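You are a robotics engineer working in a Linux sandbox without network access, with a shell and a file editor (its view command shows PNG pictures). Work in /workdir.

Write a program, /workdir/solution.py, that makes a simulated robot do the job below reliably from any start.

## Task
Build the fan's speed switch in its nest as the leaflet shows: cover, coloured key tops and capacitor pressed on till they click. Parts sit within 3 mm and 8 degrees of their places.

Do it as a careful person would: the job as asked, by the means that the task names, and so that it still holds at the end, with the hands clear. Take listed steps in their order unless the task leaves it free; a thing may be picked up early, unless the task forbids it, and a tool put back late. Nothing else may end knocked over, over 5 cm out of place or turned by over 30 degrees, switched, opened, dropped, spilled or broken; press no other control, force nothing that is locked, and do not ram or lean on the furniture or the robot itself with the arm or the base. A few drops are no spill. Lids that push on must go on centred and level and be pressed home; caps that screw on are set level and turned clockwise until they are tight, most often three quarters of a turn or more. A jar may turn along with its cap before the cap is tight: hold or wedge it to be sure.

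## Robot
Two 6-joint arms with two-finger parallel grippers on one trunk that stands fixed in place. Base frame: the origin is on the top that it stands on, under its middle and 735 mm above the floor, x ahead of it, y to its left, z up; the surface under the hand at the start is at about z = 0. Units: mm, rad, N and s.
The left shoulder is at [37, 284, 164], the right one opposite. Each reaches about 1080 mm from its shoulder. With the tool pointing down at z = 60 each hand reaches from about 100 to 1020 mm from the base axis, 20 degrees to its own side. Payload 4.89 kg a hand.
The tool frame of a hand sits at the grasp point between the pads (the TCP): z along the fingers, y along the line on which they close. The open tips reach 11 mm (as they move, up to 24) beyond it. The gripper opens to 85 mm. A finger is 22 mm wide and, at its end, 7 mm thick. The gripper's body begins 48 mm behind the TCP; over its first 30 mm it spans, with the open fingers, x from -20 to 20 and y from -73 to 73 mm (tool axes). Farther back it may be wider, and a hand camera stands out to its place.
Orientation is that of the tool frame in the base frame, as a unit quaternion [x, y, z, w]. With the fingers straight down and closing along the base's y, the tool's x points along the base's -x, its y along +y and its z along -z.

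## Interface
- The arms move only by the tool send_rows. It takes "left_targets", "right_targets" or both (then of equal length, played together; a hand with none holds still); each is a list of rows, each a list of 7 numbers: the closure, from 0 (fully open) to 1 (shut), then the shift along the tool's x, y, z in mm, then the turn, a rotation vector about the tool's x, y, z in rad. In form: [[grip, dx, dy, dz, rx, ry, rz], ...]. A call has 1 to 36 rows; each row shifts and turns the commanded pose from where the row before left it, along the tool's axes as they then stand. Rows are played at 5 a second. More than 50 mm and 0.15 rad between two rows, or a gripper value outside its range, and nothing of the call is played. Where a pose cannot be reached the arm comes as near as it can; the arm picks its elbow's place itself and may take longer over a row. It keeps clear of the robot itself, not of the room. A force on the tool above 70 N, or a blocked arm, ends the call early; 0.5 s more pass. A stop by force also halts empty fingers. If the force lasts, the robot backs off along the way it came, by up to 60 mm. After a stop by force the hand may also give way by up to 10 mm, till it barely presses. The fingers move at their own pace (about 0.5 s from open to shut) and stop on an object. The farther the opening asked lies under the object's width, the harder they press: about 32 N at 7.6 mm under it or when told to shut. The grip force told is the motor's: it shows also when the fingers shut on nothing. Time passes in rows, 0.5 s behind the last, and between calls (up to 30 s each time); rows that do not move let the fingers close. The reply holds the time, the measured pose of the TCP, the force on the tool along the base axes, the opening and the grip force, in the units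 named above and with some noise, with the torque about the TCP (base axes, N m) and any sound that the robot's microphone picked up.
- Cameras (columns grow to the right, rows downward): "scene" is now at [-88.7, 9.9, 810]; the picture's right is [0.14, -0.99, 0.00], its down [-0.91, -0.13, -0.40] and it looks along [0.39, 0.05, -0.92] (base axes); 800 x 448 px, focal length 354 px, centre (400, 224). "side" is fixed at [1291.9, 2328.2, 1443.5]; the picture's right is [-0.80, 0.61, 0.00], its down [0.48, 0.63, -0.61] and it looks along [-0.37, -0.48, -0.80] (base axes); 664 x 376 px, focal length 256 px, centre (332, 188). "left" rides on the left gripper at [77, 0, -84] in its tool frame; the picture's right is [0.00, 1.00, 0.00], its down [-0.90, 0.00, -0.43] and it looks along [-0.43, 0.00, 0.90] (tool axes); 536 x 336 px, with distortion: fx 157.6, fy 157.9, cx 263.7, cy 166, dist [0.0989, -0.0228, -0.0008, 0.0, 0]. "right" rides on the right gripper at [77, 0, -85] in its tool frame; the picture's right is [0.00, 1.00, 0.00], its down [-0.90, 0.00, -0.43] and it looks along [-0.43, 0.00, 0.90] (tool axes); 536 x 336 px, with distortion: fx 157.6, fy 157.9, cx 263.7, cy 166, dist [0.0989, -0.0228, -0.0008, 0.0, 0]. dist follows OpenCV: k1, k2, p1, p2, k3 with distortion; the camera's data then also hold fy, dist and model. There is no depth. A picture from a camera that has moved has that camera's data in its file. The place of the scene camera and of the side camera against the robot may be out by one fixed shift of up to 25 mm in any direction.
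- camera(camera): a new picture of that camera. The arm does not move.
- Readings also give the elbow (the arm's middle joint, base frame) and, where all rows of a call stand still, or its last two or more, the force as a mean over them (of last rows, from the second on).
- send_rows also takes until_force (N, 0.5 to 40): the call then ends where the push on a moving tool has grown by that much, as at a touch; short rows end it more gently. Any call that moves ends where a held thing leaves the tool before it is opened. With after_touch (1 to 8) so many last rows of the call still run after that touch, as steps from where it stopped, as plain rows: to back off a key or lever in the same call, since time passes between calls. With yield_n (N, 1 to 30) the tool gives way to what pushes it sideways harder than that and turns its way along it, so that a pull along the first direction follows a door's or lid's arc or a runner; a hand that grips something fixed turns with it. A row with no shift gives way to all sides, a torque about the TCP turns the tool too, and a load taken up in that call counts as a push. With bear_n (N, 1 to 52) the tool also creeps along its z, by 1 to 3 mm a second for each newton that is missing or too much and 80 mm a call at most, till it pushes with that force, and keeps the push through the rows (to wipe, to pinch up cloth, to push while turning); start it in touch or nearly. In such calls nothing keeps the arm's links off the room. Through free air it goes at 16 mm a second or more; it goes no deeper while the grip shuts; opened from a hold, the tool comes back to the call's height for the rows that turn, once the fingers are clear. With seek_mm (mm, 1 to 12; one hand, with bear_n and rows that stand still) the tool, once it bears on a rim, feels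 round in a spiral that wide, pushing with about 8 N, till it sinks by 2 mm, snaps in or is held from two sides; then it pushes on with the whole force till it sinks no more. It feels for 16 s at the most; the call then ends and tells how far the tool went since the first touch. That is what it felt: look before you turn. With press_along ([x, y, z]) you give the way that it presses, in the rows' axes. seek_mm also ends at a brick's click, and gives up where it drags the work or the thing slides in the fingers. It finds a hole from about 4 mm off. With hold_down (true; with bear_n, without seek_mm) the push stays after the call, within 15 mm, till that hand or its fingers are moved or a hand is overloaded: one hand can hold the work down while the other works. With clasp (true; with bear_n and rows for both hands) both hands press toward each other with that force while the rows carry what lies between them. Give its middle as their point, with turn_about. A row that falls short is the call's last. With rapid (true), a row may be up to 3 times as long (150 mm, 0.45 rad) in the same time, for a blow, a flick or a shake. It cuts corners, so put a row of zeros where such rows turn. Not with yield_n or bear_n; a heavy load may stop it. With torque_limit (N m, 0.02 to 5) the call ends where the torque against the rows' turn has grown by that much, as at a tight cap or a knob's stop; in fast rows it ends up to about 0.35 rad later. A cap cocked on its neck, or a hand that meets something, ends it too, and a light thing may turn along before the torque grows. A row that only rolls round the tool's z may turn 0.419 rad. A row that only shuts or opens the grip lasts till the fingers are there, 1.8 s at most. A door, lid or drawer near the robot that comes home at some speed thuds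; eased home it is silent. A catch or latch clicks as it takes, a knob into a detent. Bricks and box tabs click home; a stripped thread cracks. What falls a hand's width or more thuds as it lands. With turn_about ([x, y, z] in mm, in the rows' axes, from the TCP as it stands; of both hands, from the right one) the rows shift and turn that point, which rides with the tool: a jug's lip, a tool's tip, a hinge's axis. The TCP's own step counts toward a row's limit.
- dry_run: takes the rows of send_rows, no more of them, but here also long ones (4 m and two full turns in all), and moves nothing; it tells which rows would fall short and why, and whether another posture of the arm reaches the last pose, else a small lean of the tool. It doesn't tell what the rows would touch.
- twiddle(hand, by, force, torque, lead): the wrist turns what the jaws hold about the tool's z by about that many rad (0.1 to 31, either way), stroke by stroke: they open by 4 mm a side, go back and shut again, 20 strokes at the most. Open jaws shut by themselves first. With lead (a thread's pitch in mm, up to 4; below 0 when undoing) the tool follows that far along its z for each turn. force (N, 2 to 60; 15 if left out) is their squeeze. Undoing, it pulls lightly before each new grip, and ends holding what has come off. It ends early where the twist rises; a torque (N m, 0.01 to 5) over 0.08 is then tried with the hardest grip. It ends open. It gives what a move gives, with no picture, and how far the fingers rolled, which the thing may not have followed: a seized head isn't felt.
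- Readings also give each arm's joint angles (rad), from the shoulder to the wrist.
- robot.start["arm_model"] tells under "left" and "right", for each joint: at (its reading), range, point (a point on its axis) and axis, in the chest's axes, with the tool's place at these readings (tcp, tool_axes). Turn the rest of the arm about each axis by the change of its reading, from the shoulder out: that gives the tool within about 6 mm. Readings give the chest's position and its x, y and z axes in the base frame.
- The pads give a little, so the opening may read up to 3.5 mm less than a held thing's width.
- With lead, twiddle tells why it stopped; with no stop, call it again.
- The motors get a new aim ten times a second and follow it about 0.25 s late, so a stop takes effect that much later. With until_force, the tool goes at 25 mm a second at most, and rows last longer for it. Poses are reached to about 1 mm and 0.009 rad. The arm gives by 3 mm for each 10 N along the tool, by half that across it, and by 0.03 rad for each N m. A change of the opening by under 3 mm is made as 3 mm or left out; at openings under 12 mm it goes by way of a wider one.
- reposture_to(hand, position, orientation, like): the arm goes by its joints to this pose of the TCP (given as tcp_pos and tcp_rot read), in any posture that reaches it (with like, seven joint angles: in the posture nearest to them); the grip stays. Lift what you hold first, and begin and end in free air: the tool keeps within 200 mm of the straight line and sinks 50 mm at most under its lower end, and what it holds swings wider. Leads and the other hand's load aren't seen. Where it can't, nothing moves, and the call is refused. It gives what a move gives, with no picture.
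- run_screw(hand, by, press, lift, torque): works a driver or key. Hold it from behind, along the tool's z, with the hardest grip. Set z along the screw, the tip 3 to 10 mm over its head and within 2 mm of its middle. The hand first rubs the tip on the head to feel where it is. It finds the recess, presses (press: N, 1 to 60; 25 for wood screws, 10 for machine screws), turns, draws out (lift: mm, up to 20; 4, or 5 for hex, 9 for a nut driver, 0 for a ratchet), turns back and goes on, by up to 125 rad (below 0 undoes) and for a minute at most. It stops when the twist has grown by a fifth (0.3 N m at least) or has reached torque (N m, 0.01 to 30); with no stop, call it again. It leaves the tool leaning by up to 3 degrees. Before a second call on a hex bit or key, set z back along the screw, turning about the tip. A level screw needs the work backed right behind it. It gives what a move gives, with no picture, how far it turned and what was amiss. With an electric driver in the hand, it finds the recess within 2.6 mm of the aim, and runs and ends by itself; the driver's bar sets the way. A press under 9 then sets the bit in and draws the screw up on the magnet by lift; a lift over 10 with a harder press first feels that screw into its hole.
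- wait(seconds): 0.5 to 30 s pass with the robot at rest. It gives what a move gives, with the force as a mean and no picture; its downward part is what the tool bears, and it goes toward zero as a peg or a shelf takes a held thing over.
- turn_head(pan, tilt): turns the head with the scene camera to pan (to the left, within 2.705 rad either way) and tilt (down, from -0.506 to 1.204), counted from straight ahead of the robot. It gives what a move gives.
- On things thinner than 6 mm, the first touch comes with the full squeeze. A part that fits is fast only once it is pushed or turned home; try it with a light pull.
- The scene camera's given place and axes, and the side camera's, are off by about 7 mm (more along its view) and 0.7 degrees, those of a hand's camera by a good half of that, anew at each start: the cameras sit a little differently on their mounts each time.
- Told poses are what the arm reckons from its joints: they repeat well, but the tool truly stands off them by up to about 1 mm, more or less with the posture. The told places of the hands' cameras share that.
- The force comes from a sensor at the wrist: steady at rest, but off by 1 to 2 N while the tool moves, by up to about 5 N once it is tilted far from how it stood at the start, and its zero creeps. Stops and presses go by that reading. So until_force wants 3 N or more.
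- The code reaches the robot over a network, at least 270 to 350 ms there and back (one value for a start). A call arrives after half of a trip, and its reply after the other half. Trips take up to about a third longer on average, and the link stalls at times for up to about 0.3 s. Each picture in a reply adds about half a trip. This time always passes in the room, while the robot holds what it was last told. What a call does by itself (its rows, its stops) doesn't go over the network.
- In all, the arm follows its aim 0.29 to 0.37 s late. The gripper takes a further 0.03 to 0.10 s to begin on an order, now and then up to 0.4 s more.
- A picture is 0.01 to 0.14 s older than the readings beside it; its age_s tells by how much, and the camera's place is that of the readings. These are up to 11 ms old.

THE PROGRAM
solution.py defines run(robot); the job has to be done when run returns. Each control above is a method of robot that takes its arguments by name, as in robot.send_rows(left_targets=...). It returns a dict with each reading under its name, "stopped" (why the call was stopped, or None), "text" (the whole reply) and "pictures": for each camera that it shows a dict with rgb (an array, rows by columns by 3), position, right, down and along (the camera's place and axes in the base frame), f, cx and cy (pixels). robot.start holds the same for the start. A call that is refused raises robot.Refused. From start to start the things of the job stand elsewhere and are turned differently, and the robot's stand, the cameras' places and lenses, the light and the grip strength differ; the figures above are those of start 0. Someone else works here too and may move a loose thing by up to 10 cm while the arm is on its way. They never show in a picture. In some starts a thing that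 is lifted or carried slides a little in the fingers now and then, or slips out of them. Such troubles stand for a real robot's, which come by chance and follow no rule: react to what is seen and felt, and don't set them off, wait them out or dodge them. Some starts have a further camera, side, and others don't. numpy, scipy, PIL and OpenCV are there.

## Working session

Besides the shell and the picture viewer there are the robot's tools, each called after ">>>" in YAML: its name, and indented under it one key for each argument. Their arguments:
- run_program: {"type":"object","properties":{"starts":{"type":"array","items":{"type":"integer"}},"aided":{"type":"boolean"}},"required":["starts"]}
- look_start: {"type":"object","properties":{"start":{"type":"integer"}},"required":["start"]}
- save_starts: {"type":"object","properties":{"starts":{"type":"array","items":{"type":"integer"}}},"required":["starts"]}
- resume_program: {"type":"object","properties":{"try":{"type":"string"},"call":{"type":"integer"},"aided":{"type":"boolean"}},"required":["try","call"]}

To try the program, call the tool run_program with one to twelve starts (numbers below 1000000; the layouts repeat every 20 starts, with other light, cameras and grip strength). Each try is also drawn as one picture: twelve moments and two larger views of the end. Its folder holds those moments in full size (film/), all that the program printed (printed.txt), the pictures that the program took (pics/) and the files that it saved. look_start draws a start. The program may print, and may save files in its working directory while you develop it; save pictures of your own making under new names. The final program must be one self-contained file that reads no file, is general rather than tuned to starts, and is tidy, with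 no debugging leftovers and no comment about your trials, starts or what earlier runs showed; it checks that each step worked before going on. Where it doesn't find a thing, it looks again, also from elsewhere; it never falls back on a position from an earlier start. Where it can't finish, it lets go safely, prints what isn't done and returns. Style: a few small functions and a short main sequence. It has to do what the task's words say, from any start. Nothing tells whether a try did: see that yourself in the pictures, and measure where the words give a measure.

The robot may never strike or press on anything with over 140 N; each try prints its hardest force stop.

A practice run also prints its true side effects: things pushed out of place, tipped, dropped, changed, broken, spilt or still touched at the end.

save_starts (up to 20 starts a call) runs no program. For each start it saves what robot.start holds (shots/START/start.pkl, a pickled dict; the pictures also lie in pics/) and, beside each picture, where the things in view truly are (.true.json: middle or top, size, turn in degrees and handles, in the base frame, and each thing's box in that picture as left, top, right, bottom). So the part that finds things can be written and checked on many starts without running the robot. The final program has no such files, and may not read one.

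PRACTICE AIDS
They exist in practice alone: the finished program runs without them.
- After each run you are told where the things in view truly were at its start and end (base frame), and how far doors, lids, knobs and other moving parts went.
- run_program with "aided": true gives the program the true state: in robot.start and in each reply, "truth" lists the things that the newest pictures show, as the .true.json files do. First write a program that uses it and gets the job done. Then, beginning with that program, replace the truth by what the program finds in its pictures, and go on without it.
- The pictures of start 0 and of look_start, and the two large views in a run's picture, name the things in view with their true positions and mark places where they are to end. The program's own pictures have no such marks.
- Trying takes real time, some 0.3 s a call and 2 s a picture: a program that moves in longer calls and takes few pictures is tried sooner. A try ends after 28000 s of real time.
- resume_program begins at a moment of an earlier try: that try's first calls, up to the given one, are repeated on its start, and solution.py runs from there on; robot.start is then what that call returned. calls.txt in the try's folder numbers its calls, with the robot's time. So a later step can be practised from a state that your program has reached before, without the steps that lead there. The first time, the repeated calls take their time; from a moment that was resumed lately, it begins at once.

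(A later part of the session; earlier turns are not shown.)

>>> run_program:
  starts: [142,162,128,118,119,127,129,120,143,144,155,146]
  aided: true

```text
start 142: the program ran to its end; ended at 1120 s after 697 calls; force stops 0; side effects: none; picture: runs/024_start142/film.png
truly, at the start (base frame, mm): latch bar middle [380.0, 190.0, 19.0], turned -90.0 degrees; contact strip middle [325.0, 190.0, 19.0], turned -90.0 degrees; key plunger middle [204.0, -249.0, 29.0], turned 4.0 degrees; key plunger middle [249.0, -243.0, 29.0], turned -168.0 degrees; key plunger middle [129.0, -165.0, 17.0], turned 94.0 degrees; key plunger middle [161.0, -322.0, 29.0], turned -38.0 degrees; red key top middle [451.0, -22.0, 19.0], turned -164.0 degrees; white key top middle [373.0, -100.0, 19.0], turned -52.0 degrees; yellow key top middle [294.0, -268.0, 19.0], turned 113.0 degrees; green key top middle [306.0, -390.0, 19.0], turned 63.0 degrees; switch cover middle [346.0, -255.0, 25.0], turned -91.0 degrees; run capacitor middle [408.0, 320.0, 20.0], turned -127.0 degrees; speed switch leaflet middle [582.0, 0.0, 133.0], turned -90.0 degrees; switch housing middle [310.0, -20.0, 29.0], turned -90.0 degrees; speed switch board middle [310.0, 0.0, 11.0], turned -90.0 degrees
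truly, at the end (base frame, mm): latch bar middle [325.0, 0.0, 24.0], turned -90.0 degrees; contact strip middle [296.0, 0.0, 24.0], turned -90.0 degrees; key plunger middle [310.0, 11.0, 48.0], turned -167.0 degrees; key plunger middle [310.0, 36.0, 48.0], turned 95.0 degrees; key plunger middle [311.0, -37.0, 48.0], turned -9.0 degrees; red key top middle [310.0, 36.0, 64.0], turned -163.0 degrees; white key top middle [310.0, 11.0, 64.0], turned -53.0 degrees; yellow key top middle [310.0, -13.0, 64.0], turned 113.0 degrees; green key top middle [311.0, -37.0, 64.0], turned 62.0 degrees; switch cover middle [310.0, 0.0, 35.0], turned -90.0 degrees; run capacitor middle [310.0, -82.0, 36.0], turned -90.0 degrees
real 3024 s

start 162: the program ran to its end; ended at 711 s after 475 calls; force stops 0; side effects: none; picture: runs/024_start162/film.png
truly, at the start (base frame, mm): latch bar middle [380.0, 190.0, 19.0], turned -90.0 degrees; contact strip middle [325.0, 190.0, 19.0], turned -90.0 degrees; key plunger middle [204.0, -249.0, 29.0], turned 4.0 degrees; key plunger middle [249.0, -243.0, 29.0], turned -168.0 degrees; key plunger middle [161.0, -322.0, 29.0], turned -38.0 degrees; red key top middle [451.0, -22.0, 19.0], turned -164.0 degrees; white key top middle [373.0, -100.0, 19.0], turned -52.0 degrees; yellow key top middle [294.0, -268.0, 19.0], turned 113.0 degrees; green key top middle [306.0, -390.0, 19.0], turned 63.0 degrees; switch cover middle [346.0, -255.0, 25.0], turned -91.0 degrees; run capacitor middle [408.0, 320.0, 20.0], turned -127.0 degrees; speed switch leaflet middle [582.0, 0.0, 133.0], turned -90.0 degrees; switch housing middle [310.0, -20.0, 29.0], turned -90.0 degrees; speed switch board middle [310.0,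 0.0, 11.0], turned -90.0 degrees
truly, at the end (base frame, mm): latch bar middle [324.0, 0.0, 24.0], turned -90.0 degrees; contact strip middle [295.0, -1.0, 24.0], turned -90.0 degrees; key plunger middle [204.0, -249.0, 29.0], turned 4.0 degrees; key spring middle [310.0, -12.0, 29.0], turned 40.0 degrees; key plunger middle [249.0, -243.0, 29.0], turned -168.0 degrees; key spring middle [309.0, 12.0, 29.0], turned -11.0 degrees; key spring middle [309.0, 36.0, 29.0], turned -154.0 degrees; red key top middle [451.0, -22.0, 19.0], turned -164.0 degrees; white key top middle [373.0, -100.0, 19.0], turned -52.0 degrees; yellow key top middle [294.0, -268.0, 19.0], turned 113.0 degrees; green key top middle [306.0, -390.0, 19.0], turned 63.0 degrees; switch cover middle [346.0, -255.0, 25.0], turned -91.0 degrees; run capacitor middle [408.0, 320.0, 20.0], turned -128.0 degrees
Stopped: the spring could not be brought into its seat. Not fitted: spring, plunger, plunger, plunger, plunger, cover, red key top, white key top, yellow key top, green key top, capacitor
real 1712 s

start 128: the program ran to its end; ended at 954 s after 543 calls; force stops 0; side effects: none; picture: runs/024_start128/film.png
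truly, at the start (base frame, mm): latch bar middle [430.0, 190.0, 19.0], turned -90.0 degrees; contact strip middle [375.0, 190.0, 19.0], turned -90.0 degrees; key plunger middle [308.0, -184.0, 29.0], turned -90.0 degrees; red key top middle [411.0, -165.0, 19.0], turned -23.0 degrees; white key top middle [487.0, -11.0, 19.0], turned 137.0 degrees; yellow key top middle [361.0, -244.0, 19.0], turned -135.0 degrees; green key top middle [502.0, -242.0, 19.0], turned 140.0 degrees; switch cover middle [487.0, -301.0, 25.0], turned 7.0 degrees; run capacitor middle [515.0, 272.0, 20.0], turned 12.0 degrees; speed switch leaflet middle [632.0, 0.0, 133.0], turned -90.0 degrees; switch housing middle [360.0, -20.0, 29.0], turned -90.0 degrees; speed switch board middle [360.0, 0.0, 11.0], turned -90.0 degrees
truly, at the end (base frame, mm): key plunger middle [361.0, 35.0, 48.0], turned -90.0 degrees; key plunger middle [360.0, 11.0, 48.0], turned 121.0 degrees; key plunger middle [361.0, -37.0, 48.0], turned 120.0 degrees; red key top middle [361.0, 35.0, 64.0], turned -23.0 degrees; white key top middle [360.0, 11.0, 64.0], turned 137.0 degrees; yellow key top middle [360.0, -13.0, 64.0], turned -134.0 degrees; green key top middle [361.0, -37.0, 64.0], turned -175.0 degrees; switch cover middle [360.0, -1.0, 35.0], turned -90.0 degrees; run capacitor middle [360.0, -82.0, 36.0], turned -90.0 degrees
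real 2162 s

start 118: the program ran to its end; ended at 935 s after 564 calls; force stops 0; side effects: none; picture: runs/024_start118/film.png
truly, at the start (base frame, mm): latch bar middle [430.0, 240.0, 19.0], turned -90.0 degrees; contact strip middle [375.0, 240.0, 19.0], turned -90.0 degrees; key plunger middle [283.0, -52.0, 29.0], turned 113.0 degrees; key plunger middle [226.0, -125.0, 29.0], turned 15.0 degrees; key plunger middle [288.0, -245.0, 29.0], turned 65.0 degrees; key plunger middle [180.0, -228.0, 17.0], turned 158.0 degrees; red key top middle [498.0, -1.0, 19.0], turned -23.0 degrees; white key top middle [477.0, -60.0, 19.0], turned 63.0 degrees; yellow key top middle [447.0, -213.0, 19.0], turned -145.0 degrees; green key top middle [371.0, -197.0, 19.0], turned 98.0 degrees; switch cover middle [363.0, -330.0, 25.0], turned -17.0 degrees; run capacitor middle [496.0, 273.0, 20.0], turned 71.0 degrees; speed switch leaflet middle [638.0, 72.0, 133.0], turned -90.0 degrees; switch housing middle [360.0, 30.0, 29.0], turned -90.0 degrees; speed switch board middle [360.0, 50.0, 11.0], turned -90.0 degrees
truly, at the end (base frame, mm): latch bar middle [375.0, 49.0, 24.0], turned -90.0 degrees; contact strip middle [346.0, 50.0, 24.0], turned -90.0 degrees; key plunger middle [360.0, 85.0, 48.0], turned 113.0 degrees; key plunger middle [360.0, 61.0, 48.0], turned 15.0 degrees; key plunger middle [360.0, 37.0, 48.0], turned 65.0 degrees; key plunger middle [360.0, 14.0, 48.0], turned -137.0 degrees; red key top middle [360.0, 85.0, 64.0], turned -24.0 degrees; white key top middle [360.0, 61.0, 64.0], turned 63.0 degrees; yellow key top middle [360.0, 37.0, 64.0], turned -145.0 degrees; green key top middle [360.0, 14.0, 64.0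], turned 97.0 degrees; switch cover middle [360.0, 49.0, 35.0], turned -90.0 degrees; run capacitor middle [360.0, -33.0, 37.0], turned -90.0 degrees; speed switch board middle [360.0, 50.0, 11.0], turned -90.0 degrees; speed switch leaflet middle [639.0, 68.0, 133.0], turned -90.0 degrees
real 2335 s

start 119: the program ran to its end; ended at 951 s after 594 calls; force stops 0; side effects: none; picture: runs/024_start119/film.png
truly, at the start (base frame, mm): latch bar middle [380.0, 190.0, 19.0], turned -90.0 degrees; contact strip middle [325.0, 190.0, 19.0], turned -90.0 degrees; key plunger middle [231.0, -319.0, 29.0], turned 85.0 degrees; key plunger middle [222.0, -99.0, 29.0], turned 66.0 degrees; key plunger middle [180.0, -244.0, 29.0], turned 3.0 degrees; key plunger middle [199.0, -278.0, 29.0], turned 2.0 degrees; red key top middle [389.0, -183.0, 19.0], turned 107.0 degrees; white key top middle [416.0, -94.0, 19.0], turned 70.0 degrees; yellow key top middle [338.0, -230.0, 19.0], turned -91.0 degrees; green key top middle [303.0, -393.0, 19.0], turned 10.0 degrees; switch cover middle [441.0, -229.0, 25.0], turned -94.0 degrees; run capacitor middle [271.0, 355.0, 20.0], turned 13.0 degrees; speed switch leaflet middle [587.0, -16.0, 133.0], turned -91.0 degrees
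truly, at the end (base frame, mm): latch bar middle [325.0, 0.0, 24.0], turned -90.0 degrees; contact strip middle [296.0, 0.0, 24.0], turned -90.0 degrees; key plunger middle [310.0, -36.0, 48.0], turned 126.0 degrees; key plunger middle [310.0, 36.0, 48.0], turned 66.0 degrees; key plunger middle [311.0, 12.0, 48.0], turned -3.0 degrees; red key top middle [310.0, 36.0, 64.0], turned 107.0 degrees; white key top middle [311.0, 12.0, 64.0], turned 71.0 degrees; yellow key top middle [310.0, -12.0, 64.0], turned -91.0 degrees; green key top middle [310.0, -36.0, 64.0], turned 9.0 degrees; switch cover middle [310.0, 0.0, 35.0], turned -90.0 degrees; run capacitor middle [310.0, -82.0, 36.0], turned -90.0 degrees
real 2346 s

start 127: the program ran to its end; ended at 533 s after 309 calls; force stops 0; side effects: none; picture: runs/024_start127/film.png
truly, at the start (base frame, mm): latch bar middle [430.0, 140.0, 19.0], turned -90.0 degrees; contact strip middle [375.0, 140.0, 19.0], turned -90.0 degrees; key plunger middle [281.0, -317.0, 29.0], turned 112.0 degrees; key spring middle [238.0, 254.0, 24.0], turned 135.0 degrees; key plunger middle [224.0, -244.0, 29.0], turned -82.0 degrees; key spring middle [243.0, 165.0, 24.0], turned -95.0 degrees; key plunger middle [298.0, -387.0, 29.0], turned -15.0 degrees; key spring middle [296.0, 353.0, 24.0], turned 145.0 degrees; red key top middle [414.0, -268.0, 19.0], turned 155.0 degrees; white key top middle [464.0, -120.0, 19.0], turned -50.0 degrees; yellow key top middle [345.0, -300.0, 19.0], turned -90.0 degrees; green key top middle [486.0, -279.0, 19.0], turned 163.0 degrees; switch cover middle [464.0, -370.0, 25.0], turned 38.0 degrees; run capacitor middle [425.0, 303.0, 20.0], turned -28.0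 degrees; speed switch leaflet middle [632.0, -50.0, 133.0], turned -90.0 degrees; switch housing middle [360.0, -70.0, 29.0], turned -90.0 degrees
truly, at the end (base frame, mm): latch bar middle [430.0, 140.0, 19.0], turned -90.0 degrees; contact strip middle [390.0, 134.0, 13.0], turned -90.0 degrees; key plunger middle [281.0, -317.0, 29.0], turned 112.0 degrees; key plunger middle [224.0, -244.0, 29.0], turned -81.0 degrees; key spring middle [243.0, 165.0, 24.0], turned -95.0 degrees; key plunger middle [298.0, -387.0, 29.0], turned -15.0 degrees; key plunger middle [227.0, -419.0, 29.0], turned 160.0 degrees; red key top middle [414.0, -268.0, 19.0], turned 155.0 degrees; white key top middle [464.0, -120.0, 19.0], turned -50.0 degrees; yellow key top middle [345.0, -300.0, 19.0], turned -90.0 degrees; green key top middle [486.0, -279.0, 19.0], turned 163.0 degrees; switch cover middle [464.0, -370.0, 25.0], turned 38.0 degrees; run capacitor middle [425.0, 303.0, 20.0], turned -28.0 degrees; switch housing middle [360.0, -70.0, 29.0], turned -90.0 degrees; speed switch board middle [360.0, -50.0, 11.0], turned -90.0 degrees
Stopped: the contact strip could not be brought into its seat. Not fitted: contact strip, latch bar, spring, spring, spring, spring, plunger, plunger, plunger, plunger, cover, red key top, white key top, yellow key top, green key top, capacitor
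real 1247 s

start 129: the program ran to its end; ended at 1389 s after 904 calls; force stops 0; side effects: none; picture: runs/024_start129/film.png
truly, at the start (base frame, mm): latch bar middle [430.0, 140.0, 19.0], turned -90.0 degrees; contact strip middle [375.0, 140.0, 19.0], turned -90.0 degrees; key plunger middle [303.0, -140.0, 29.0], turned -76.0 degrees; key plunger middle [309.0, -225.0, 29.0], turned 119.0 degrees; red key top middle [480.0, -113.0, 19.0], turned -96.0 degrees; white key top middle [353.0, -186.0, 19.0], turned 75.0 degrees; yellow key top middle [331.0, -399.0, 19.0], turned 0.0 degrees; green key top middle [483.0, -340.0, 19.0], turned 83.0 degrees; switch cover middle [423.0, -349.0, 25.0], turned -77.0 degrees; run capacitor middle [418.0, 349.0, 20.0], turned 8.0 degrees; speed switch leaflet middle [632.0, -50.0, 133.0], turned -90.0 degrees; switch housing middle [360.0, -70.0, 29.0], turned -90.0 degrees; speed switch board middle [360.0, -50.0, 11.0], turned -90.0 degrees
truly, at the end (base frame, mm): latch bar middle [375.0, -49.0, 24.0], turned -90.0 degrees; contact strip middle [346.0, -50.0, 24.0], turned -90.0 degrees; key spring middle [360.0, -85.0, 29.0], turned -115.0 degrees; key plunger middle [350.0, -56.0, 36.0], turned 149.0 degrees; key spring middle [360.0, -61.0, 29.0], turned 96.0 degrees; key plunger middle [353.0, -20.0, 47.0], turned -136.0 degrees; key spring middle [361.0, -13.0, 29.0], turned 8.0 degrees; key plunger middle [309.0, -225.0, 29.0], turned 119.0 degrees; key spring middle [361.0, -37.0, 29.0], turned 143.0 degrees; red key top middle [480.0, -113.0, 19.0], turned -96.0 degrees; white key top middle [353.0, -186.0, 19.0], turned 75.0 degrees; yellow key top middle [331.0,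 -399.0, 19.0], turned 0.0 degrees; green key top middle [483.0, -340.0, 19.0], turned 83.0 degrees; switch cover middle [423.0, -349.0, 25.0], turned -77.0 degrees; run capacitor middle [418.0, 349.0, 20.0], turned 8.0 degrees; switch housing middle [361.0, -69.0, 29.0], turned -90.0 degrees
Stopped: cap. Not fitted: plunger, plunger, plunger, cover, red key top, white key top, yellow key top, green key top, capacitor
real 3405 s

start 120: the program ran to its end; ended at 1029 s after 629 calls; force stops 0; side effects: none; picture: runs/024_start120/film.png
truly, at the start (base frame, mm): latch bar middle [380.0, 190.0, 19.0], turned -90.0 degrees; contact strip middle [325.0, 190.0, 19.0], turned -90.0 degrees; red key top middle [459.0, -2.0, 19.0], turned -1.0 degrees; white key top middle [374.0, -89.0, 19.0], turned 12.0 degrees; yellow key top middle [402.0, -308.0, 19.0], turned -100.0 degrees; green key top middle [461.0, -220.0, 19.0], turned -9.0 degrees; switch cover middle [341.0, -296.0, 25.0], turned 78.0 degrees; run capacitor middle [392.0, 305.0, 20.0], turned 9.0 degrees; speed switch leaflet middle [586.0, -13.0, 133.0], turned -89.0 degrees
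truly, at the end (base frame, mm): key plunger middle [310.0, 36.0, 48.0], turned 90.0 degrees; key plunger middle [310.0, 11.0, 48.0], turned 72.0 degrees; key plunger middle [311.0, -36.0, 48.0], turned -171.0 degrees; red key top middle [310.0, 36.0, 64.0], turned -79.0 degrees; white key top middle [310.0, 11.0, 64.0], turned 13.0 degrees; yellow key top middle [311.0, -12.0, 64.0], turned -100.0 degrees; green key top middle [311.0, -36.0, 64.0], turned 83.0 degrees; switch cover middle [310.0, 0.0, 35.0], turned -90.0 degrees; run capacitor middle [310.0, -82.0, 36.0], turned -90.0 degrees
real 2334 s

start 143: the program ran to its end; ended at 923 s after 555 calls; force stops 0; side effects: none; picture: runs/024_start143/film.png
truly, at the start (base frame, mm): latch bar middle [380.0, 190.0, 19.0], turned -90.0 degrees; contact strip middle [325.0, 190.0, 19.0], turned -90.0 degrees; key plunger middle [240.0, -126.0, 29.0], turned 6.0 degrees; key plunger middle [131.0, -179.0, 17.0], turned 72.0 degrees; key plunger middle [186.0, -171.0, 29.0], turned 167.0 degrees; key plunger middle [223.0, -357.0, 29.0], turned -173.0 degrees; red key top middle [404.0, -51.0, 19.0], turned -139.0 degrees; white key top middle [451.0, -33.0, 19.0], turned -55.0 degrees; yellow key top middle [341.0, -377.0, 19.0], turned 134.0 degrees; green key top middle [316.0, -261.0, 19.0], turned 150.0 degrees; switch cover middle [385.0, -220.0, 25.0], turned -90.0 degrees; run capacitor middle [324.0, 392.0, 20.0], turned -36.0 degrees; speed switch leaflet middle [582.0, 0.0, 133.0], turned -90.0 degrees; speed switch board middle [310.0, 0.0, 11.0], turned -90.0 degrees; switch housing middle [310.0, -20.0, 29.0], turned -90.0 degrees
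truly, at the end (base frame, mm): latch bar middle [324.0, -1.0, 24.0], turned -90.0 degrees; contact strip middle [295.0, 0.0, 24.0], turned -90.0 degrees; key plunger middle [310.0, 35.0, 48.0], turned 6.0 degrees; key plunger middle [310.0, 12.0, 48.0], turned 167.0 degrees; key plunger middle [310.0, -36.0, 48.0], turned -114.0 degrees; red key top middle [310.0, 35.0, 64.0], turned -139.0 degrees; white key top middle [310.0, 12.0, 64.0], turned -55.0 degrees; yellow key top middle [310.0, -12.0, 64.0], turned 135.0 degrees; green key top middle [310.0, -36.0, 64.0], turned 150.0 degrees; switch cover middle [310.0, 0.0, 35.0], turned -90.0 degrees; run capacitor middle [310.0, -83.0, 36.0], turned -90.0 degrees
real 2231 s

start 144: the program ran to its end; ended at 933 s after 567 calls; force stops 0; side effects: none; picture: runs/024_start144/film.png
truly, at the start (base frame, mm): latch bar middle [430.0, 190.0, 19.0], turned -90.0 degrees; contact strip middle [375.0, 190.0, 19.0], turned -90.0 degrees; key plunger middle [297.0, -231.0, 29.0], turned 97.0 degrees; key plunger middle [308.0, -284.0, 29.0], turned -154.0 degrees; key spring middle [306.0, 161.0, 24.0], turned 162.0 degrees; red key top middle [387.0, -198.0, 19.0], turned 34.0 degrees; white key top middle [488.0, -89.0, 19.0], turned 74.0 degrees; yellow key top middle [352.0, -238.0, 19.0], turned -176.0 degrees; green key top middle [375.0, -350.0, 19.0], turned -54.0 degrees; switch cover middle [473.0, -254.0, 25.0], turned -178.0 degrees; run capacitor middle [348.0, 408.0, 20.0], turned 92.0 degrees; speed switch leaflet middle [632.0, 0.0, 133.0], turned -90.0 degrees; switch housing middle [360.0, -20.0, 29.0], turned -90.0 degrees; speed switch board middle [360.0, 0.0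, 11.0], turned -90.0 degrees
truly, at the end (base frame, mm): key plunger middle [360.0, 11.0, 48.0], turned -154.0 degrees; key plunger middle [360.0, 35.0, 48.0], turned -66.0 degrees; key plunger middle [360.0, -36.0, 48.0], turned -179.0 degrees; red key top middle [360.0, 35.0, 64.0], turned 34.0 degrees; white key top middle [360.0, 11.0, 64.0], turned 75.0 degrees; yellow key top middle [360.0, -12.0, 64.0], turned -174.0 degrees; green key top middle [360.0, -36.0, 64.0], turned -54.0 degrees; switch cover middle [360.0, 0.0, 35.0], turned -90.0 degrees; run capacitor middle [360.0, -82.0, 36.0], turned -91.0 degrees
real 2293 s

start 155: the program ran to its end; ended at 1022 s after 628 calls; force stops 0; side effects: none; picture: runs/024_start155/film.png
truly, at the start (base frame, mm): latch bar middle [430.0, 140.0, 19.0], turned -90.0 degrees; contact strip middle [375.0, 140.0, 19.0], turned -90.0 degrees; key plunger middle [288.0, -168.0, 29.0], turned -76.0 degrees; key spring middle [288.0, 108.0, 24.0], turned -54.0 degrees; red key top middle [473.0, -179.0, 19.0], turned -77.0 degrees; white key top middle [428.0, -260.0, 19.0], turned 140.0 degrees; yellow key top middle [425.0, -302.0, 19.0], turned -165.0 degrees; green key top middle [383.0, -316.0, 19.0], turned -126.0 degrees; switch cover middle [369.0, -442.0, 25.0], turned -151.0 degrees; run capacitor middle [381.0, 377.0, 17.0], turned 90.0 degrees; speed switch leaflet middle [632.0, -50.0, 133.0], turned -90.0 degrees; speed switch board middle [360.0, -50.0, 11.0], turned -90.0 degrees; switch housing middle [360.0, -70.0, 29.0], turned -90.0 degrees
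truly, at the end (base frame, mm): key plunger middle [360.0, -14.0, 48.0], turned -76.0 degrees; key plunger middle [360.0, -38.0, 48.0], turned -92.0 degrees; key plunger middle [360.0, -87.0, 48.0], turned 13.0 degrees; red key top middle [360.0, -14.0, 64.0], turned -80.0 degrees; white key top middle [360.0, -38.0, 64.0], turned 140.0 degrees; yellow key top middle [360.0, -62.0, 64.0], turned -134.0 degrees; green key top middle [360.0, -87.0, 64.0], turned -126.0 degrees; switch cover middle [360.0, -51.0, 35.0], turned -90.0 degrees; run capacitor middle [360.0, -133.0, 37.0], turned -90.0 degrees; switch housing middle [360.0, -71.0, 29.0], turned -90.0 degrees; speed switch board middle [360.0, -50.0, 11.0], turned -90.0 degrees
real 2409 s

start 146: the program ran to its end; ended at 964 s after 588 calls; force stops 0; side effects: none; picture: runs/024_start146/film.png
truly, at the start (base frame, mm): latch bar middle [380.0, 140.0, 19.0], turned -90.0 degrees; contact strip middle [325.0, 140.0, 19.0], turned -90.0 degrees; key plunger middle [141.0, -191.0, 17.0], turned -167.0 degrees; red key top middle [396.0, -175.0, 19.0], turned 159.0 degrees; white key top middle [417.0, -6.0, 19.0], turned 141.0 degrees; yellow key top middle [327.0, -424.0, 19.0], turned -91.0 degrees; switch cover middle [385.0, -340.0, 25.0], turned 110.0 degrees; run capacitor middle [400.0, 241.0, 20.0], turned -27.0 degrees; speed switch leaflet middle [582.0, -50.0, 133.0], turned -90.0 degrees; switch housing middle [310.0, -70.0, 29.0], turned -90.0 degrees; speed switch board middle [310.0, -50.0, 11.0], turned -90.0 degrees
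truly, at the end (base frame, mm): key plunger middle [310.0, -39.0, 48.0], turned 83.0 degrees; key plunger middle [310.0, -15.0, 48.0], turned -167.0 degrees; key plunger middle [310.0, -86.0, 48.0], turned -163.0 degrees; red key top middle [310.0, -15.0, 64.0], turned 159.0 degrees; white key top middle [310.0, -39.0, 64.0], turned 142.0 degrees; yellow key top middle [310.0, -62.0, 64.0], turned -62.0 degrees; green key top middle [310.0, -86.0, 64.0], turned -24.0 degrees; switch cover middle [310.0, -51.0, 35.0], turned -90.0 degrees; run capacitor middle [310.0, -133.0, 37.0], turned -90.0 degrees; switch housing middle [310.0, -71.0, 29.0], turned -90.0 degrees; speed switch leaflet middle [582.0, -50.0, 133.0], turned -90.0 degrees
real 2258 s
```

```bash
cd /workdir; E=5 python3 tmp/sum.py runs/024_* | cut -c1-190; W=130 ./lg runs/024_start162 | grep -v "no reach" | sed -n '/^\[3[1-9][0-9] /,$p' | head -14
```

```text
118 929s con+ lat+ spr+ spr+ sprs spr+ sprs spr+ plu+ plu+ plu+ plus plu+ cov13+ red+ whi+ yel+ gre+ cap1+
119 945s con+ lat+ spr1+ spr4+ sprs spr+ sprs spr+ plu+ plus plu+ plus plu+ plus plu+ cov1+ red+ whi+ yel+ gre+ caps cap1+
       cap [576 923s]   in hand v92 off [ 0.1  1.1 -6.8] yaw -90.0 tilt 1 gap 36.0
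120 1023s con+ lat+ sprs spr+ sprs spr+ sprs spr+ sprs spr+ plu+ plus plu+ plus plu+ plus plu+ cov cov1+ red+ whi+ yel+ gre+ caps cap1+
       cov [455 737s]     >> ['stopped in row 5 (right hand): the held thing left the tool; the commanded pose is now the measured one'] gap 0.0 tip [ 337.6 -264.5   89.6]
       cov [456 738s]   DROPPED at [ 337.6 -264.5   89.5]
       cov [475 776s]   in hand v83 off [-0.2  0.5 -3.4] yaw -90.0 tilt 0 gap 50.2
127 527s con conL conL conL conL conL conL conL conL conL
       con [118 188s]     >> ['stopped in row 5 (left hand): the held thing left the tool; the commanded pose is now the measured one'] gap 0.0 tip [359.1  39.9  68.3]
       con [119 189s]   DROPPED at [359.2  39.9  68.2]
       [193 344s] contact strip ('y', 90) [390.3 141.2  12.5] -0.3 l 0.82 ERR [ 0.3  7.2 -0.5] tilt 90
       con [197 354s]   not taken [ 0.8  0.4 -0.3] 0.0
       [206 365s] contact strip ('y', 90) [389.8 141.8  12.5] -0.5 l 0.82 ERR [-0.2  7.8 -0.5] tilt 90
128 948s con+ lat+ spr+ spr1+ sprs spr1+ sprs spr+ plu3+ plu+ plu+ plus plu+ cov1+ red+ whi+ yel+ gre+ cap1+
       yel [480 840s]   in hand v80 off [-1.  -0.7  1.5] yaw -134.0 tilt 4 gap 19.2
129 1379s con+ lat+ spr+ spr1+ sprs spr+ spr+ plu29s plu43s plu63+ plu42s plu58s plu13
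       [255 420s] plunger ('x', 0) [ 304.1 -145.8   28.6] 0.0 l 0.98 ERR [ 1.1 -5.8 -0.4] tilt 0
       plu [266 442s]   in hand v55 off [0.2 0.7 0.7] yaw -76.0 tilt 3 gap 10.1
       [339 547s] plunger ('x', 0) [261.5 -56.7  28.6] 0.0 l 0.99 ERR [ 2.5 -5.7 -0.4] tilt 0
       [452 713s] plunger ('x', 0) [261.9 -56.2  28.6] 0.0 l 0.98 ERR [ 2.9 -5.2 -0.4] tilt 0
       [603 937s] plunger ('x', 0) [ 233.9 -182.5   28.6] 0.0 l 0.98 ERR [ 1.9 -5.5 -0.4] tilt 0
142 1119s con+ lat+ sprs spr1+ sprs spr+ sprLs sprLs spr+ sprL sprLs sprLs spr+ plu+ plu+ plus plu+ plus plu+ cov24+ red+ whi+ yel+ gre+ cap1+
       [263 422s] spring ('x', 0) [210.3   1.   23.7] 0.0 l 0.98 ERR [ 0.3  0.  -0.3] tilt 180
       spr [274 442s]   in hand v55 off [-0.4 -0.4  0.7] yaw 41.0 tilt 179 gap 10.4
       spr [290 464s]     >> ['stops so far: 1', "stopped in row 10 (left hand): the arm was blocked (arm near the robot's body); the commanded pose is now the measured one"] gap 40.0 tip [1
       spr [290 464s]   not taken [  9.7 -19.7  59.6] 40.0
       spr [291 465s]     >> ['stops so far: 1'] gap 44.8 tip [130.9 312.7  71.8]
143 917s con1+ lat+ spr+ spr+ sprs spr+ sprs spr+ plu+ plu+ plu+ plus plu+ cov1+ red+ whi+ yel+ gre+ caps cap1+
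144 927s con1+ lat+ spr+ sprs spr+ spr+ sprs spr+ plu+ plu+ plu+ pluLs pluLs plu+ cov1+ red+ whi+ yel+ gre+ cap1+
       red [447 740s]   in hand v76 off [ 0.6 -0.2  2.3] yaw 35.0 tilt 5 gap 19.2
146 958s con+ lat+ spr+ spr+ spr+ sprs spr+ plu+ plus plu+ plus plu+ plus plu+ cov+ red+ whi+ yel+ gres gre+ caps cap1+
       yel [485 807s]   in hand v82 off [-0.1  0.6  1.9] yaw -63.0 tilt 3 gap 18.9
       gre [534 873s]   in hand v87 off [-0.6  0.6  1.4] yaw -25.0 tilt 3 gap 18.9
155 1016s con1+ lat+ spr+ spr1+ sprs spr+ sprs spr1+ plu+ plu+ pluLs pluLs plu+ plus plu1+ cov+ red+ whi+ yel+ gre+ caps cap1+
       red [499 801s]   in hand v78 off [0.3 0.5 1.7] yaw -80.0 tilt 3 gap 19.1
162 710s con+ lat+ sprs spr1+ sprs spr1+ sprLs sprLs spr1+ sprL sprL sprL sprL sprL sprL sprL sprL sprL sprL
       [266 448s] spring ('x', 0) [208.1   0.5  23.5] 0.0 l 0.98 ERR [ 0.1  0.5 -0.5] tilt 180
       spr [277 468s]   in hand v55 off [-0.5 -0.6  0.1] yaw 40.0 tilt 179 gap 10.2
       spr [295 495s]     >> ['stops so far: 1', "stopped in row 10 (left hand): the arm was blocked (arm near the robot's body); the commanded pose is now the measured one"] gap 40.0 tip [1
       spr [295 495s]   not taken [  9.6 -18.4  59.5] 40.0
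       spr [296 497s]     >> ['stops so far: 1'] gap 44.8 tip [131.2 313.7  71.5]
[311 510s]     >> ['stops so far: 1'] gap 0.0 tip [138.6 259.2  70.6]
[312 513s]     >> ['stops so far: 1'] gap 33.9 tip [132.3 320.8  47. ]
[313 515s]     >> ["left hand out of reach, approached as far as the arm can: row 4 (row 4: the arm would meet the robot's body; s
[314 517s]     >> ['stops so far: 1'] gap 0.0 tip [130.7 322.2  28.2]
[314 517s]   gripped left [121.7 335.6  12. ] yaw -13 pitch 60 gap 0.0 open 34 F [-1.6  0.5 -1.1]
[314 517s]   not taken [  9.  -13.4  16.2] 0.0
[315 518s]     >> ['stops so far: 1'] gap 33.9 tip [130.7 322.2  28.2]
[316 520s]     >> ['stops so far: 1'] gap 33.9 tip [141.2 308.3  59.7]
[318 522s]     >> ['stops so far: 1'] gap 33.9 tip [141.  308.4  77.8]
[319 525s]     >> ['stops so far: 1'] gap 0.0 tip [209.  315.2  70.6]
[322 527s]     >> ['stops so far: 1'] gap 0.0 tip [139.3 258.5  70. ]
[323 527s] spring ('y', 90) [134.9 332.3   4.5] 61.1 l 0.87 ERR [ 0.9  0.3 -0.5] tilt 90
[329 534s]     >> ['stops so far: 1'] gap 33.9 tip [132.3 320.2  47.9]
[330 536s]     >> ["left hand out of reach, approached as far as the arm can: row 6 (row 6: the arm would meet the robot's body; s
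```

```bash
cd /workdir; W=130 K=1 ./lg runs/024_start129 | grep -v "no reach" | sed -n '/plunger (/,$p' | head -42
```

```text
[255 420s] plunger ('x', 0) [ 304.1 -145.8   28.6] 0.0 l 0.98 ERR [ 1.1 -5.8 -0.4] tilt 0
[264 439s]   gripped right [ 304.1 -145.8   28.6] yaw -90 pitch 0 gap 10.1 open 30 F [ 0.3 -0.4  0.1]
[266 442s]   in hand v55 off [0.2 0.7 0.7] yaw -76.0 tilt 3 gap 10.1
[268 446s]     down [0. 0.] left [0.4 0.5 9.5] F [-0.4  1.   1. ]
[270 449s]     probe [355.4 -19.   56.8] F [-0.1  0.   3.4] T [-2. -3. -2.]
   ...(29) [326 530s]     probe [354.8 -15.7  56.4] F [-0.6  0.2  4.3] T [-5. -9.  0.]
[330 539s]   set aside True [259.1 -49.9  28.1] yaw 62 pitch 0 at [ 0.4  0.  -0.3] gap 10.1
[339 547s] plunger ('x', 0) [261.5 -56.7  28.6] 0.0 l 0.99 ERR [ 2.5 -5.7 -0.4] tilt 0
[348 564s]   gripped right [261.5 -56.7  28.6] yaw -90 pitch 0 gap 10.1 open 30 F [ 0.6 -0.7  1. ]
[350 566s]   in hand v58 off [-0.6  0.9  0.8] yaw 76.0 tilt 1 gap 10.1
[352 571s]     down [0. 0.] left [-0.1 -0.1  9.8] F [-0.4 -0.4  0.9]
[354 574s]     probe [354.7 -18.   57.1] F [ 0.1 -0.3  3.5] T [ 5.  8. -1.]
   ...(14) [380 611s]     probe [354.1 -19.8  57.1] F [ 0.  -0.3  1. ] T [6. 2. 0.]
[381 613s]     down [-0.9 -1.8] left [-0.8 -1.7  9.6] F [-0.1 -0.4  1.3]
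[383 616s]     probe [353.4 -20.2  56.9] F [0.3 0.3 3.5] T [-4.  3.  0.]
   ...(29) [439 696s]     probe [354.4 -17.   57.1] F [-0.2 -1.2  3.9] T [9. 2. 1.]
[443 705s]   set aside True [259.4 -50.4  28.2] yaw 62 pitch 0 at [0.1 0.3 0.1] gap 10.1
[452 713s] plunger ('x', 0) [261.9 -56.2  28.6] 0.0 l 0.98 ERR [ 2.9 -5.2 -0.4] tilt 0
[461 730s]   gripped right [261.9 -56.2  28.6] yaw -90 pitch 0 gap 10.1 open 30 F [0.4 0.1 2.2]
[463 732s]   in hand v61 off [-0.4 -0.9  0.3] yaw -133.0 tilt 2 gap 10.1
[465 737s]     down [0. 0.] left [-0.1  0.2  9.8] F [-0.7 -0.3  1. ]
[467 740s]     probe [355.  -18.2  58.2] F [-0.5  0.   1.7] T [-7. -9.  0.]
   ...(11) [487 768s]     probe [354.3 -16.5  58. ] F [-0.2  0.2  1.5] T [-10.  -2.   0.]
[488 770s]     down [-0.9  1.8] left [-0.7  1.8  9.8] F [0.  0.8 1.1]
[490 773s]     probe [353.5 -16.4  58. ] F [-0.3  0.6  3. ] T [-18.  -2.   0.]
   ...(25) [538 842s]     probe [353.4 -18.3  58.1] F [0.2 0.2 0.8] T [-6.  5.  1.]
[539 843s]     down [-1.8  0. ] left [-1.5 -0.1  9.8] F [-0.3  0.3  0.6]
[541 846s]     probe [353.2 -18.3  57.9] F [-0.6 -0.1  1.8] T [-5. -6.  1.]
   ...(21) [581 904s]     probe [351.2 -17.6  57.8] F [ 0.6 -0.2  1. ] T [ 1. 11.  1.]
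[582 906s]     down [-3.6  0.9] left [-3.7  0.6  9.5] F [ 0.5 -0.8  0.5]
[584 908s]     probe [351.2 -17.5  57.7] F [-0.2 -0.2  3.1] T [-4.  3. -1.]
   ...(6) [594 923s]     probe [350.4 -17.8  56.8] F [-0.6 -0.4  0.4] T [ 1. -4.  0.]
[595 926s]     down [-4.5  0. ] left [-4.4  0.5 -0.4] F [-0.1 -0.1  0.8]
[595 926s]   seated [-4.4  0.5 -0.4] click False
[603 937s] plunger ('x', 0) [ 233.9 -182.5   28.6] 0.0 l 0.98 ERR [ 1.9 -5.5 -0.4] tilt 0
[613 957s]   gripped right [ 233.9 -182.5   28.6] yaw -90 pitch 0 gap 10.1 open 30 F [ 0.3 -0.9  1.6]
[615 960s]   in hand v64 off [ 0.2 -0.4  0.8] yaw -175.0 tilt 2 gap 10.1
[617 964s]     down [0. 0.] left [0.4 0.2 9.9] F [-1.2 -0.2  0.6]
[619 967s]     probe [355.  -41.6  57.4] F [-0.6 -1.3  3. ] T [  0. -12.   0.]
   ...(13) [643 1002s]     probe [357.6 -42.6  57.3] F [-0.7 -0.5  0.8] T [ 8. -9.  1.]
[644 1003s]     down [1.8 0. ] left [ 2.8 -0.2  9.7] F [-0.8 -0.3  0.4]
[646 1006s]     probe [356.4 -42.3  57.1] F [-0.6 -1.   2.9] T [10. -4.  0.]
```

```bash
cd /workdir; grep -h "out of reach\|blocked" runs/024_start162/log.txt | head -3 | cut -c1-330; echo; grep -A30 "^\[290 " runs/024_start142/log.txt | grep -v "seed\|view\|stops so far: 1'\] gap" | cut -c1-200 | tail -9; grep "gripped\|not taken" runs/024_start162/log.txt | tail -14 | cut -c1-100; grep -h " site " runs/024_*/log.txt | cut -c1-110 | awk '{$1="";$2="";print}' | paste - - | cut -c1-190
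```

```text
[295 495s]     >> ['stops so far: 1', "stopped in row 10 (left hand): the arm was blocked (arm near the robot's body); the commanded pose is now the measured one"] gap 40.0 tip [131.2 313.8  71.5]
[297 498s]     >> ["left hand out of reach, approached as far as the arm can: row 2 (row 2: the arm would meet the robot's body; short by 4.0 mm and 0.0 rad)", 'stops so far: 1'] gap 44.8 tip [130.8 313.7  83.5]
[313 515s]     >> ["left hand out of reach, approached as far as the arm can: row 4 (row 4: the arm would meet the robot's body; short by 3.0 mm and 0.0 rad)", 'stops so far: 1'] gap 33.9 tip [130.7 322.2  28.2]

[299 472s]     no reach left [122.5 335.4  10.5] -14 45 ["left hand would fall short: row 5 (row 5: the arm would meet the robot's body; short by 12.0 mm and 0.0 rad; no clear posture reaches the last
[300 472s]     no reach left [122.1 332.1   9. ] 1 45 ["left hand would fall short: row 3, 4, 5 (row 3: the arm would meet the robot's body; short by 6.0 mm and 0.07 rad; no clear posture reaches the 
[301 472s]     no reach left [127.1 332.2   9. ] 1 45 ["left hand would fall short: row 4, 5 (row 4: the arm would meet the robot's body; short by 49.0 mm and 0.0 rad; no clear posture reaches the las
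[302 472s]     no reach left [127.1 332.2   9. ] 1 45 ["left hand would fall short: row 4, 5 (row 4: the arm would meet the robot's body; short by 49.0 mm and 0.0 rad; no clear posture reaches the las
[303 472s]     no reach left [122.5 335.4   9. ] -14 45 ["left hand would fall short: row 5 (row 5: the arm would meet the robot's body; short by 10.0 mm and 0.0 rad; no clear posture reaches the last
[304 472s]     no reach left [122.5 335.4  10.5] -14 45 ["left hand would fall short: row 5 (row 5: the arm would meet the robot's body; short by 12.0 mm and 0.0 rad; no clear posture reaches the last
[305 472s]     no reach left [137.1 333.7  10.7] -149 60 ["left hand would fall short: row 5, 6, 7 (row 5: the arm would meet the robot's body; short by 4.0 mm and 0.07 rad; no clear posture reaches t
[309 483s]   gripped left [123.7 338.6  10.5] yaw -29 pitch 45 gap 24.1 open 29 F [2.8 2.3 1.4]
[313 492s]   set aside True [198.7 -63.5  21.6] yaw 17 pitch 45 at [ 0.2 -0.6 -0.2] gap 24.1
[349 560s]   gripped left [121.9 335.4  12. ] yaw -13 pitch 60 gap 0.0 open 34 F [-1.4  0.3 -0.6]
[349 560s]   not taken [  9.1 -13.5  14. ] 0.0
[375 585s]   gripped left [121.7 335.3  12. ] yaw -15 pitch 60 gap 0.0 open 31 F [-1.3  0.3 -1.2]
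[375 585s]   not taken [  8.6 -12.   14.2] 0.0
[393 607s]   gripped left [121.8 335.4  12. ] yaw -13 pitch 60 gap 0.0 open 34 F [-1.6  0.6 -0.8]
[393 607s]   not taken [  9.  -12.9  14.6] 0.0
[412 629s]   gripped left [121.8 335.2  12. ] yaw -13 pitch 60 gap 0.0 open 34 F [-1.2  1.  -1.1]
[412 629s]   not taken [  9.9 -12.9  14.8] 0.0
[430 651s]   gripped left [121.9 335.   12. ] yaw -14 pitch 60 gap 0.0 open 34 F [-1.7  0.4 -1.3]
[430 651s]   not taken [  8.9 -12.5  14.8] 0.0
[449 674s]   gripped left [121.6 335.4  12. ] yaw -13 pitch 60 gap 0.0 open 34 F [-0.8  0.1 -1.3]
[449 674s]   not taken [  9.6 -12.8  15.1] 0.0
[467 696s]   gripped left [121.8 335.7  12. ] yaw -14 pitch 60 gap 0.0 open 34 F [-1.4  0.4 -1.2]
[467 696s]   not taken [  9.6 -13.5  15.2] 0.0
  right site [360.5 49.7 -0.8] -0.11 mount [ 4. -1.1 -1. -0.3 0.5 0. ]	  left site [360.5 50.2 -0.2] -0.06 mount [-0.3 -0.8 1.2 0.2 -0. 0.2]
  right site [310. -0.2 -0.5] -0.09 mount [ 1.1 -2.2 1.6 -0.1 0.3 -0.2]	  left site [310.2 -0.1 -0.4] -0.07 mount [-3.9 -0.6 8.9 -0.5 -0.1 0.2]
  right site [310.1 -0. -0.5] 0.06 mount [-0. 6.4 0.4 -0.5 0.1 -0.1]	  left site [310. -0.2 0.1] 0.02 mount [-1.2 -2.1 0.4 -0.1 -0. -0.3]
  right site [359.5 -50.6 -0.6] 0.06 mount [ 0.9 -0.7 -0.3 -0.1 -0.1 0.2]	  left site [359.8 -50.1 -0.5] 0.15 mount [ 2.9 -3.2 4.7 -0.6 -0.3 -0.3]
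  right site [360.6 0.2 0.1] 0.03 mount [ 3. -1.3 5.7 -0. 0.2 -0.1]	  left site [360.9 -0.4 -0.2] -0.27 mount [ 5.5 -3.8 -3.9 -0.1 0.4 -0.1]
  right site [354.9 -54.4 -0.4] -0.16 mount [-0.3 0.4 -1.3 -0. -0.1 0.5]	  left site [359.5 -50. -0.7] 0.07 mount [-3.8 -1.2 -2.4 -0.3 0.5 -0.5]
  right site [309.5 0.1 -0.7] -0.01 mount [-0.5 1.1 3.4 0.2 0.1 0.4]	  left site [310.4 0.4 -0.3] -0.06 mount [ 1.2 1.6 8. -0.3 -0.3 -0.3]
  right site [309.9 0. -0.5] -0.01 mount [ 1. -5.5 4.4 -0.1 0.3 0.1]	  left site [309.4 0.4 -1. ] 0.06 mount [ 0.5 2.1 5.8 0. 0.2 -0.2]
  right site [359.4 0.5 -0.8] 0.07 mount [ 1.4 0.3 -4.7 0.2 -0. -0.1]	  left site [360. -0.1 -0.3] -0.02 mount [-1.9 -5.3 -3.2 -0. 0. 0.1]
  right site [310.6 -49.7 -0.5] -0.2 mount [ 1.8 -4.9 8.7 0.1 -0.3 0. ]	  left site [310.6 -50. -0.7] -0.17 mount [-1.5 -1.9 2.1 -0.1 -0.1 0.2]
  right site [359.8 -50.2 -0.5] 0.16 mount [-0.7 -0.7 1.8 -0.3 0.2 -0.4]	  left site [360.5 -50.5 0. ] -0.12 mount [-3.9 -2. -1.2 -0.5 0.1 0.9]
  right site [309.5 0.1 -0.4] 0.25 mount [ 1.2 -1.6 6.9 -0.6 0.1 -0.2]	  left site [309.8 -0.1 -0.5] 0.13 mount [ 1.4 2. 0.7 0.1 0.1 -0.3]
```

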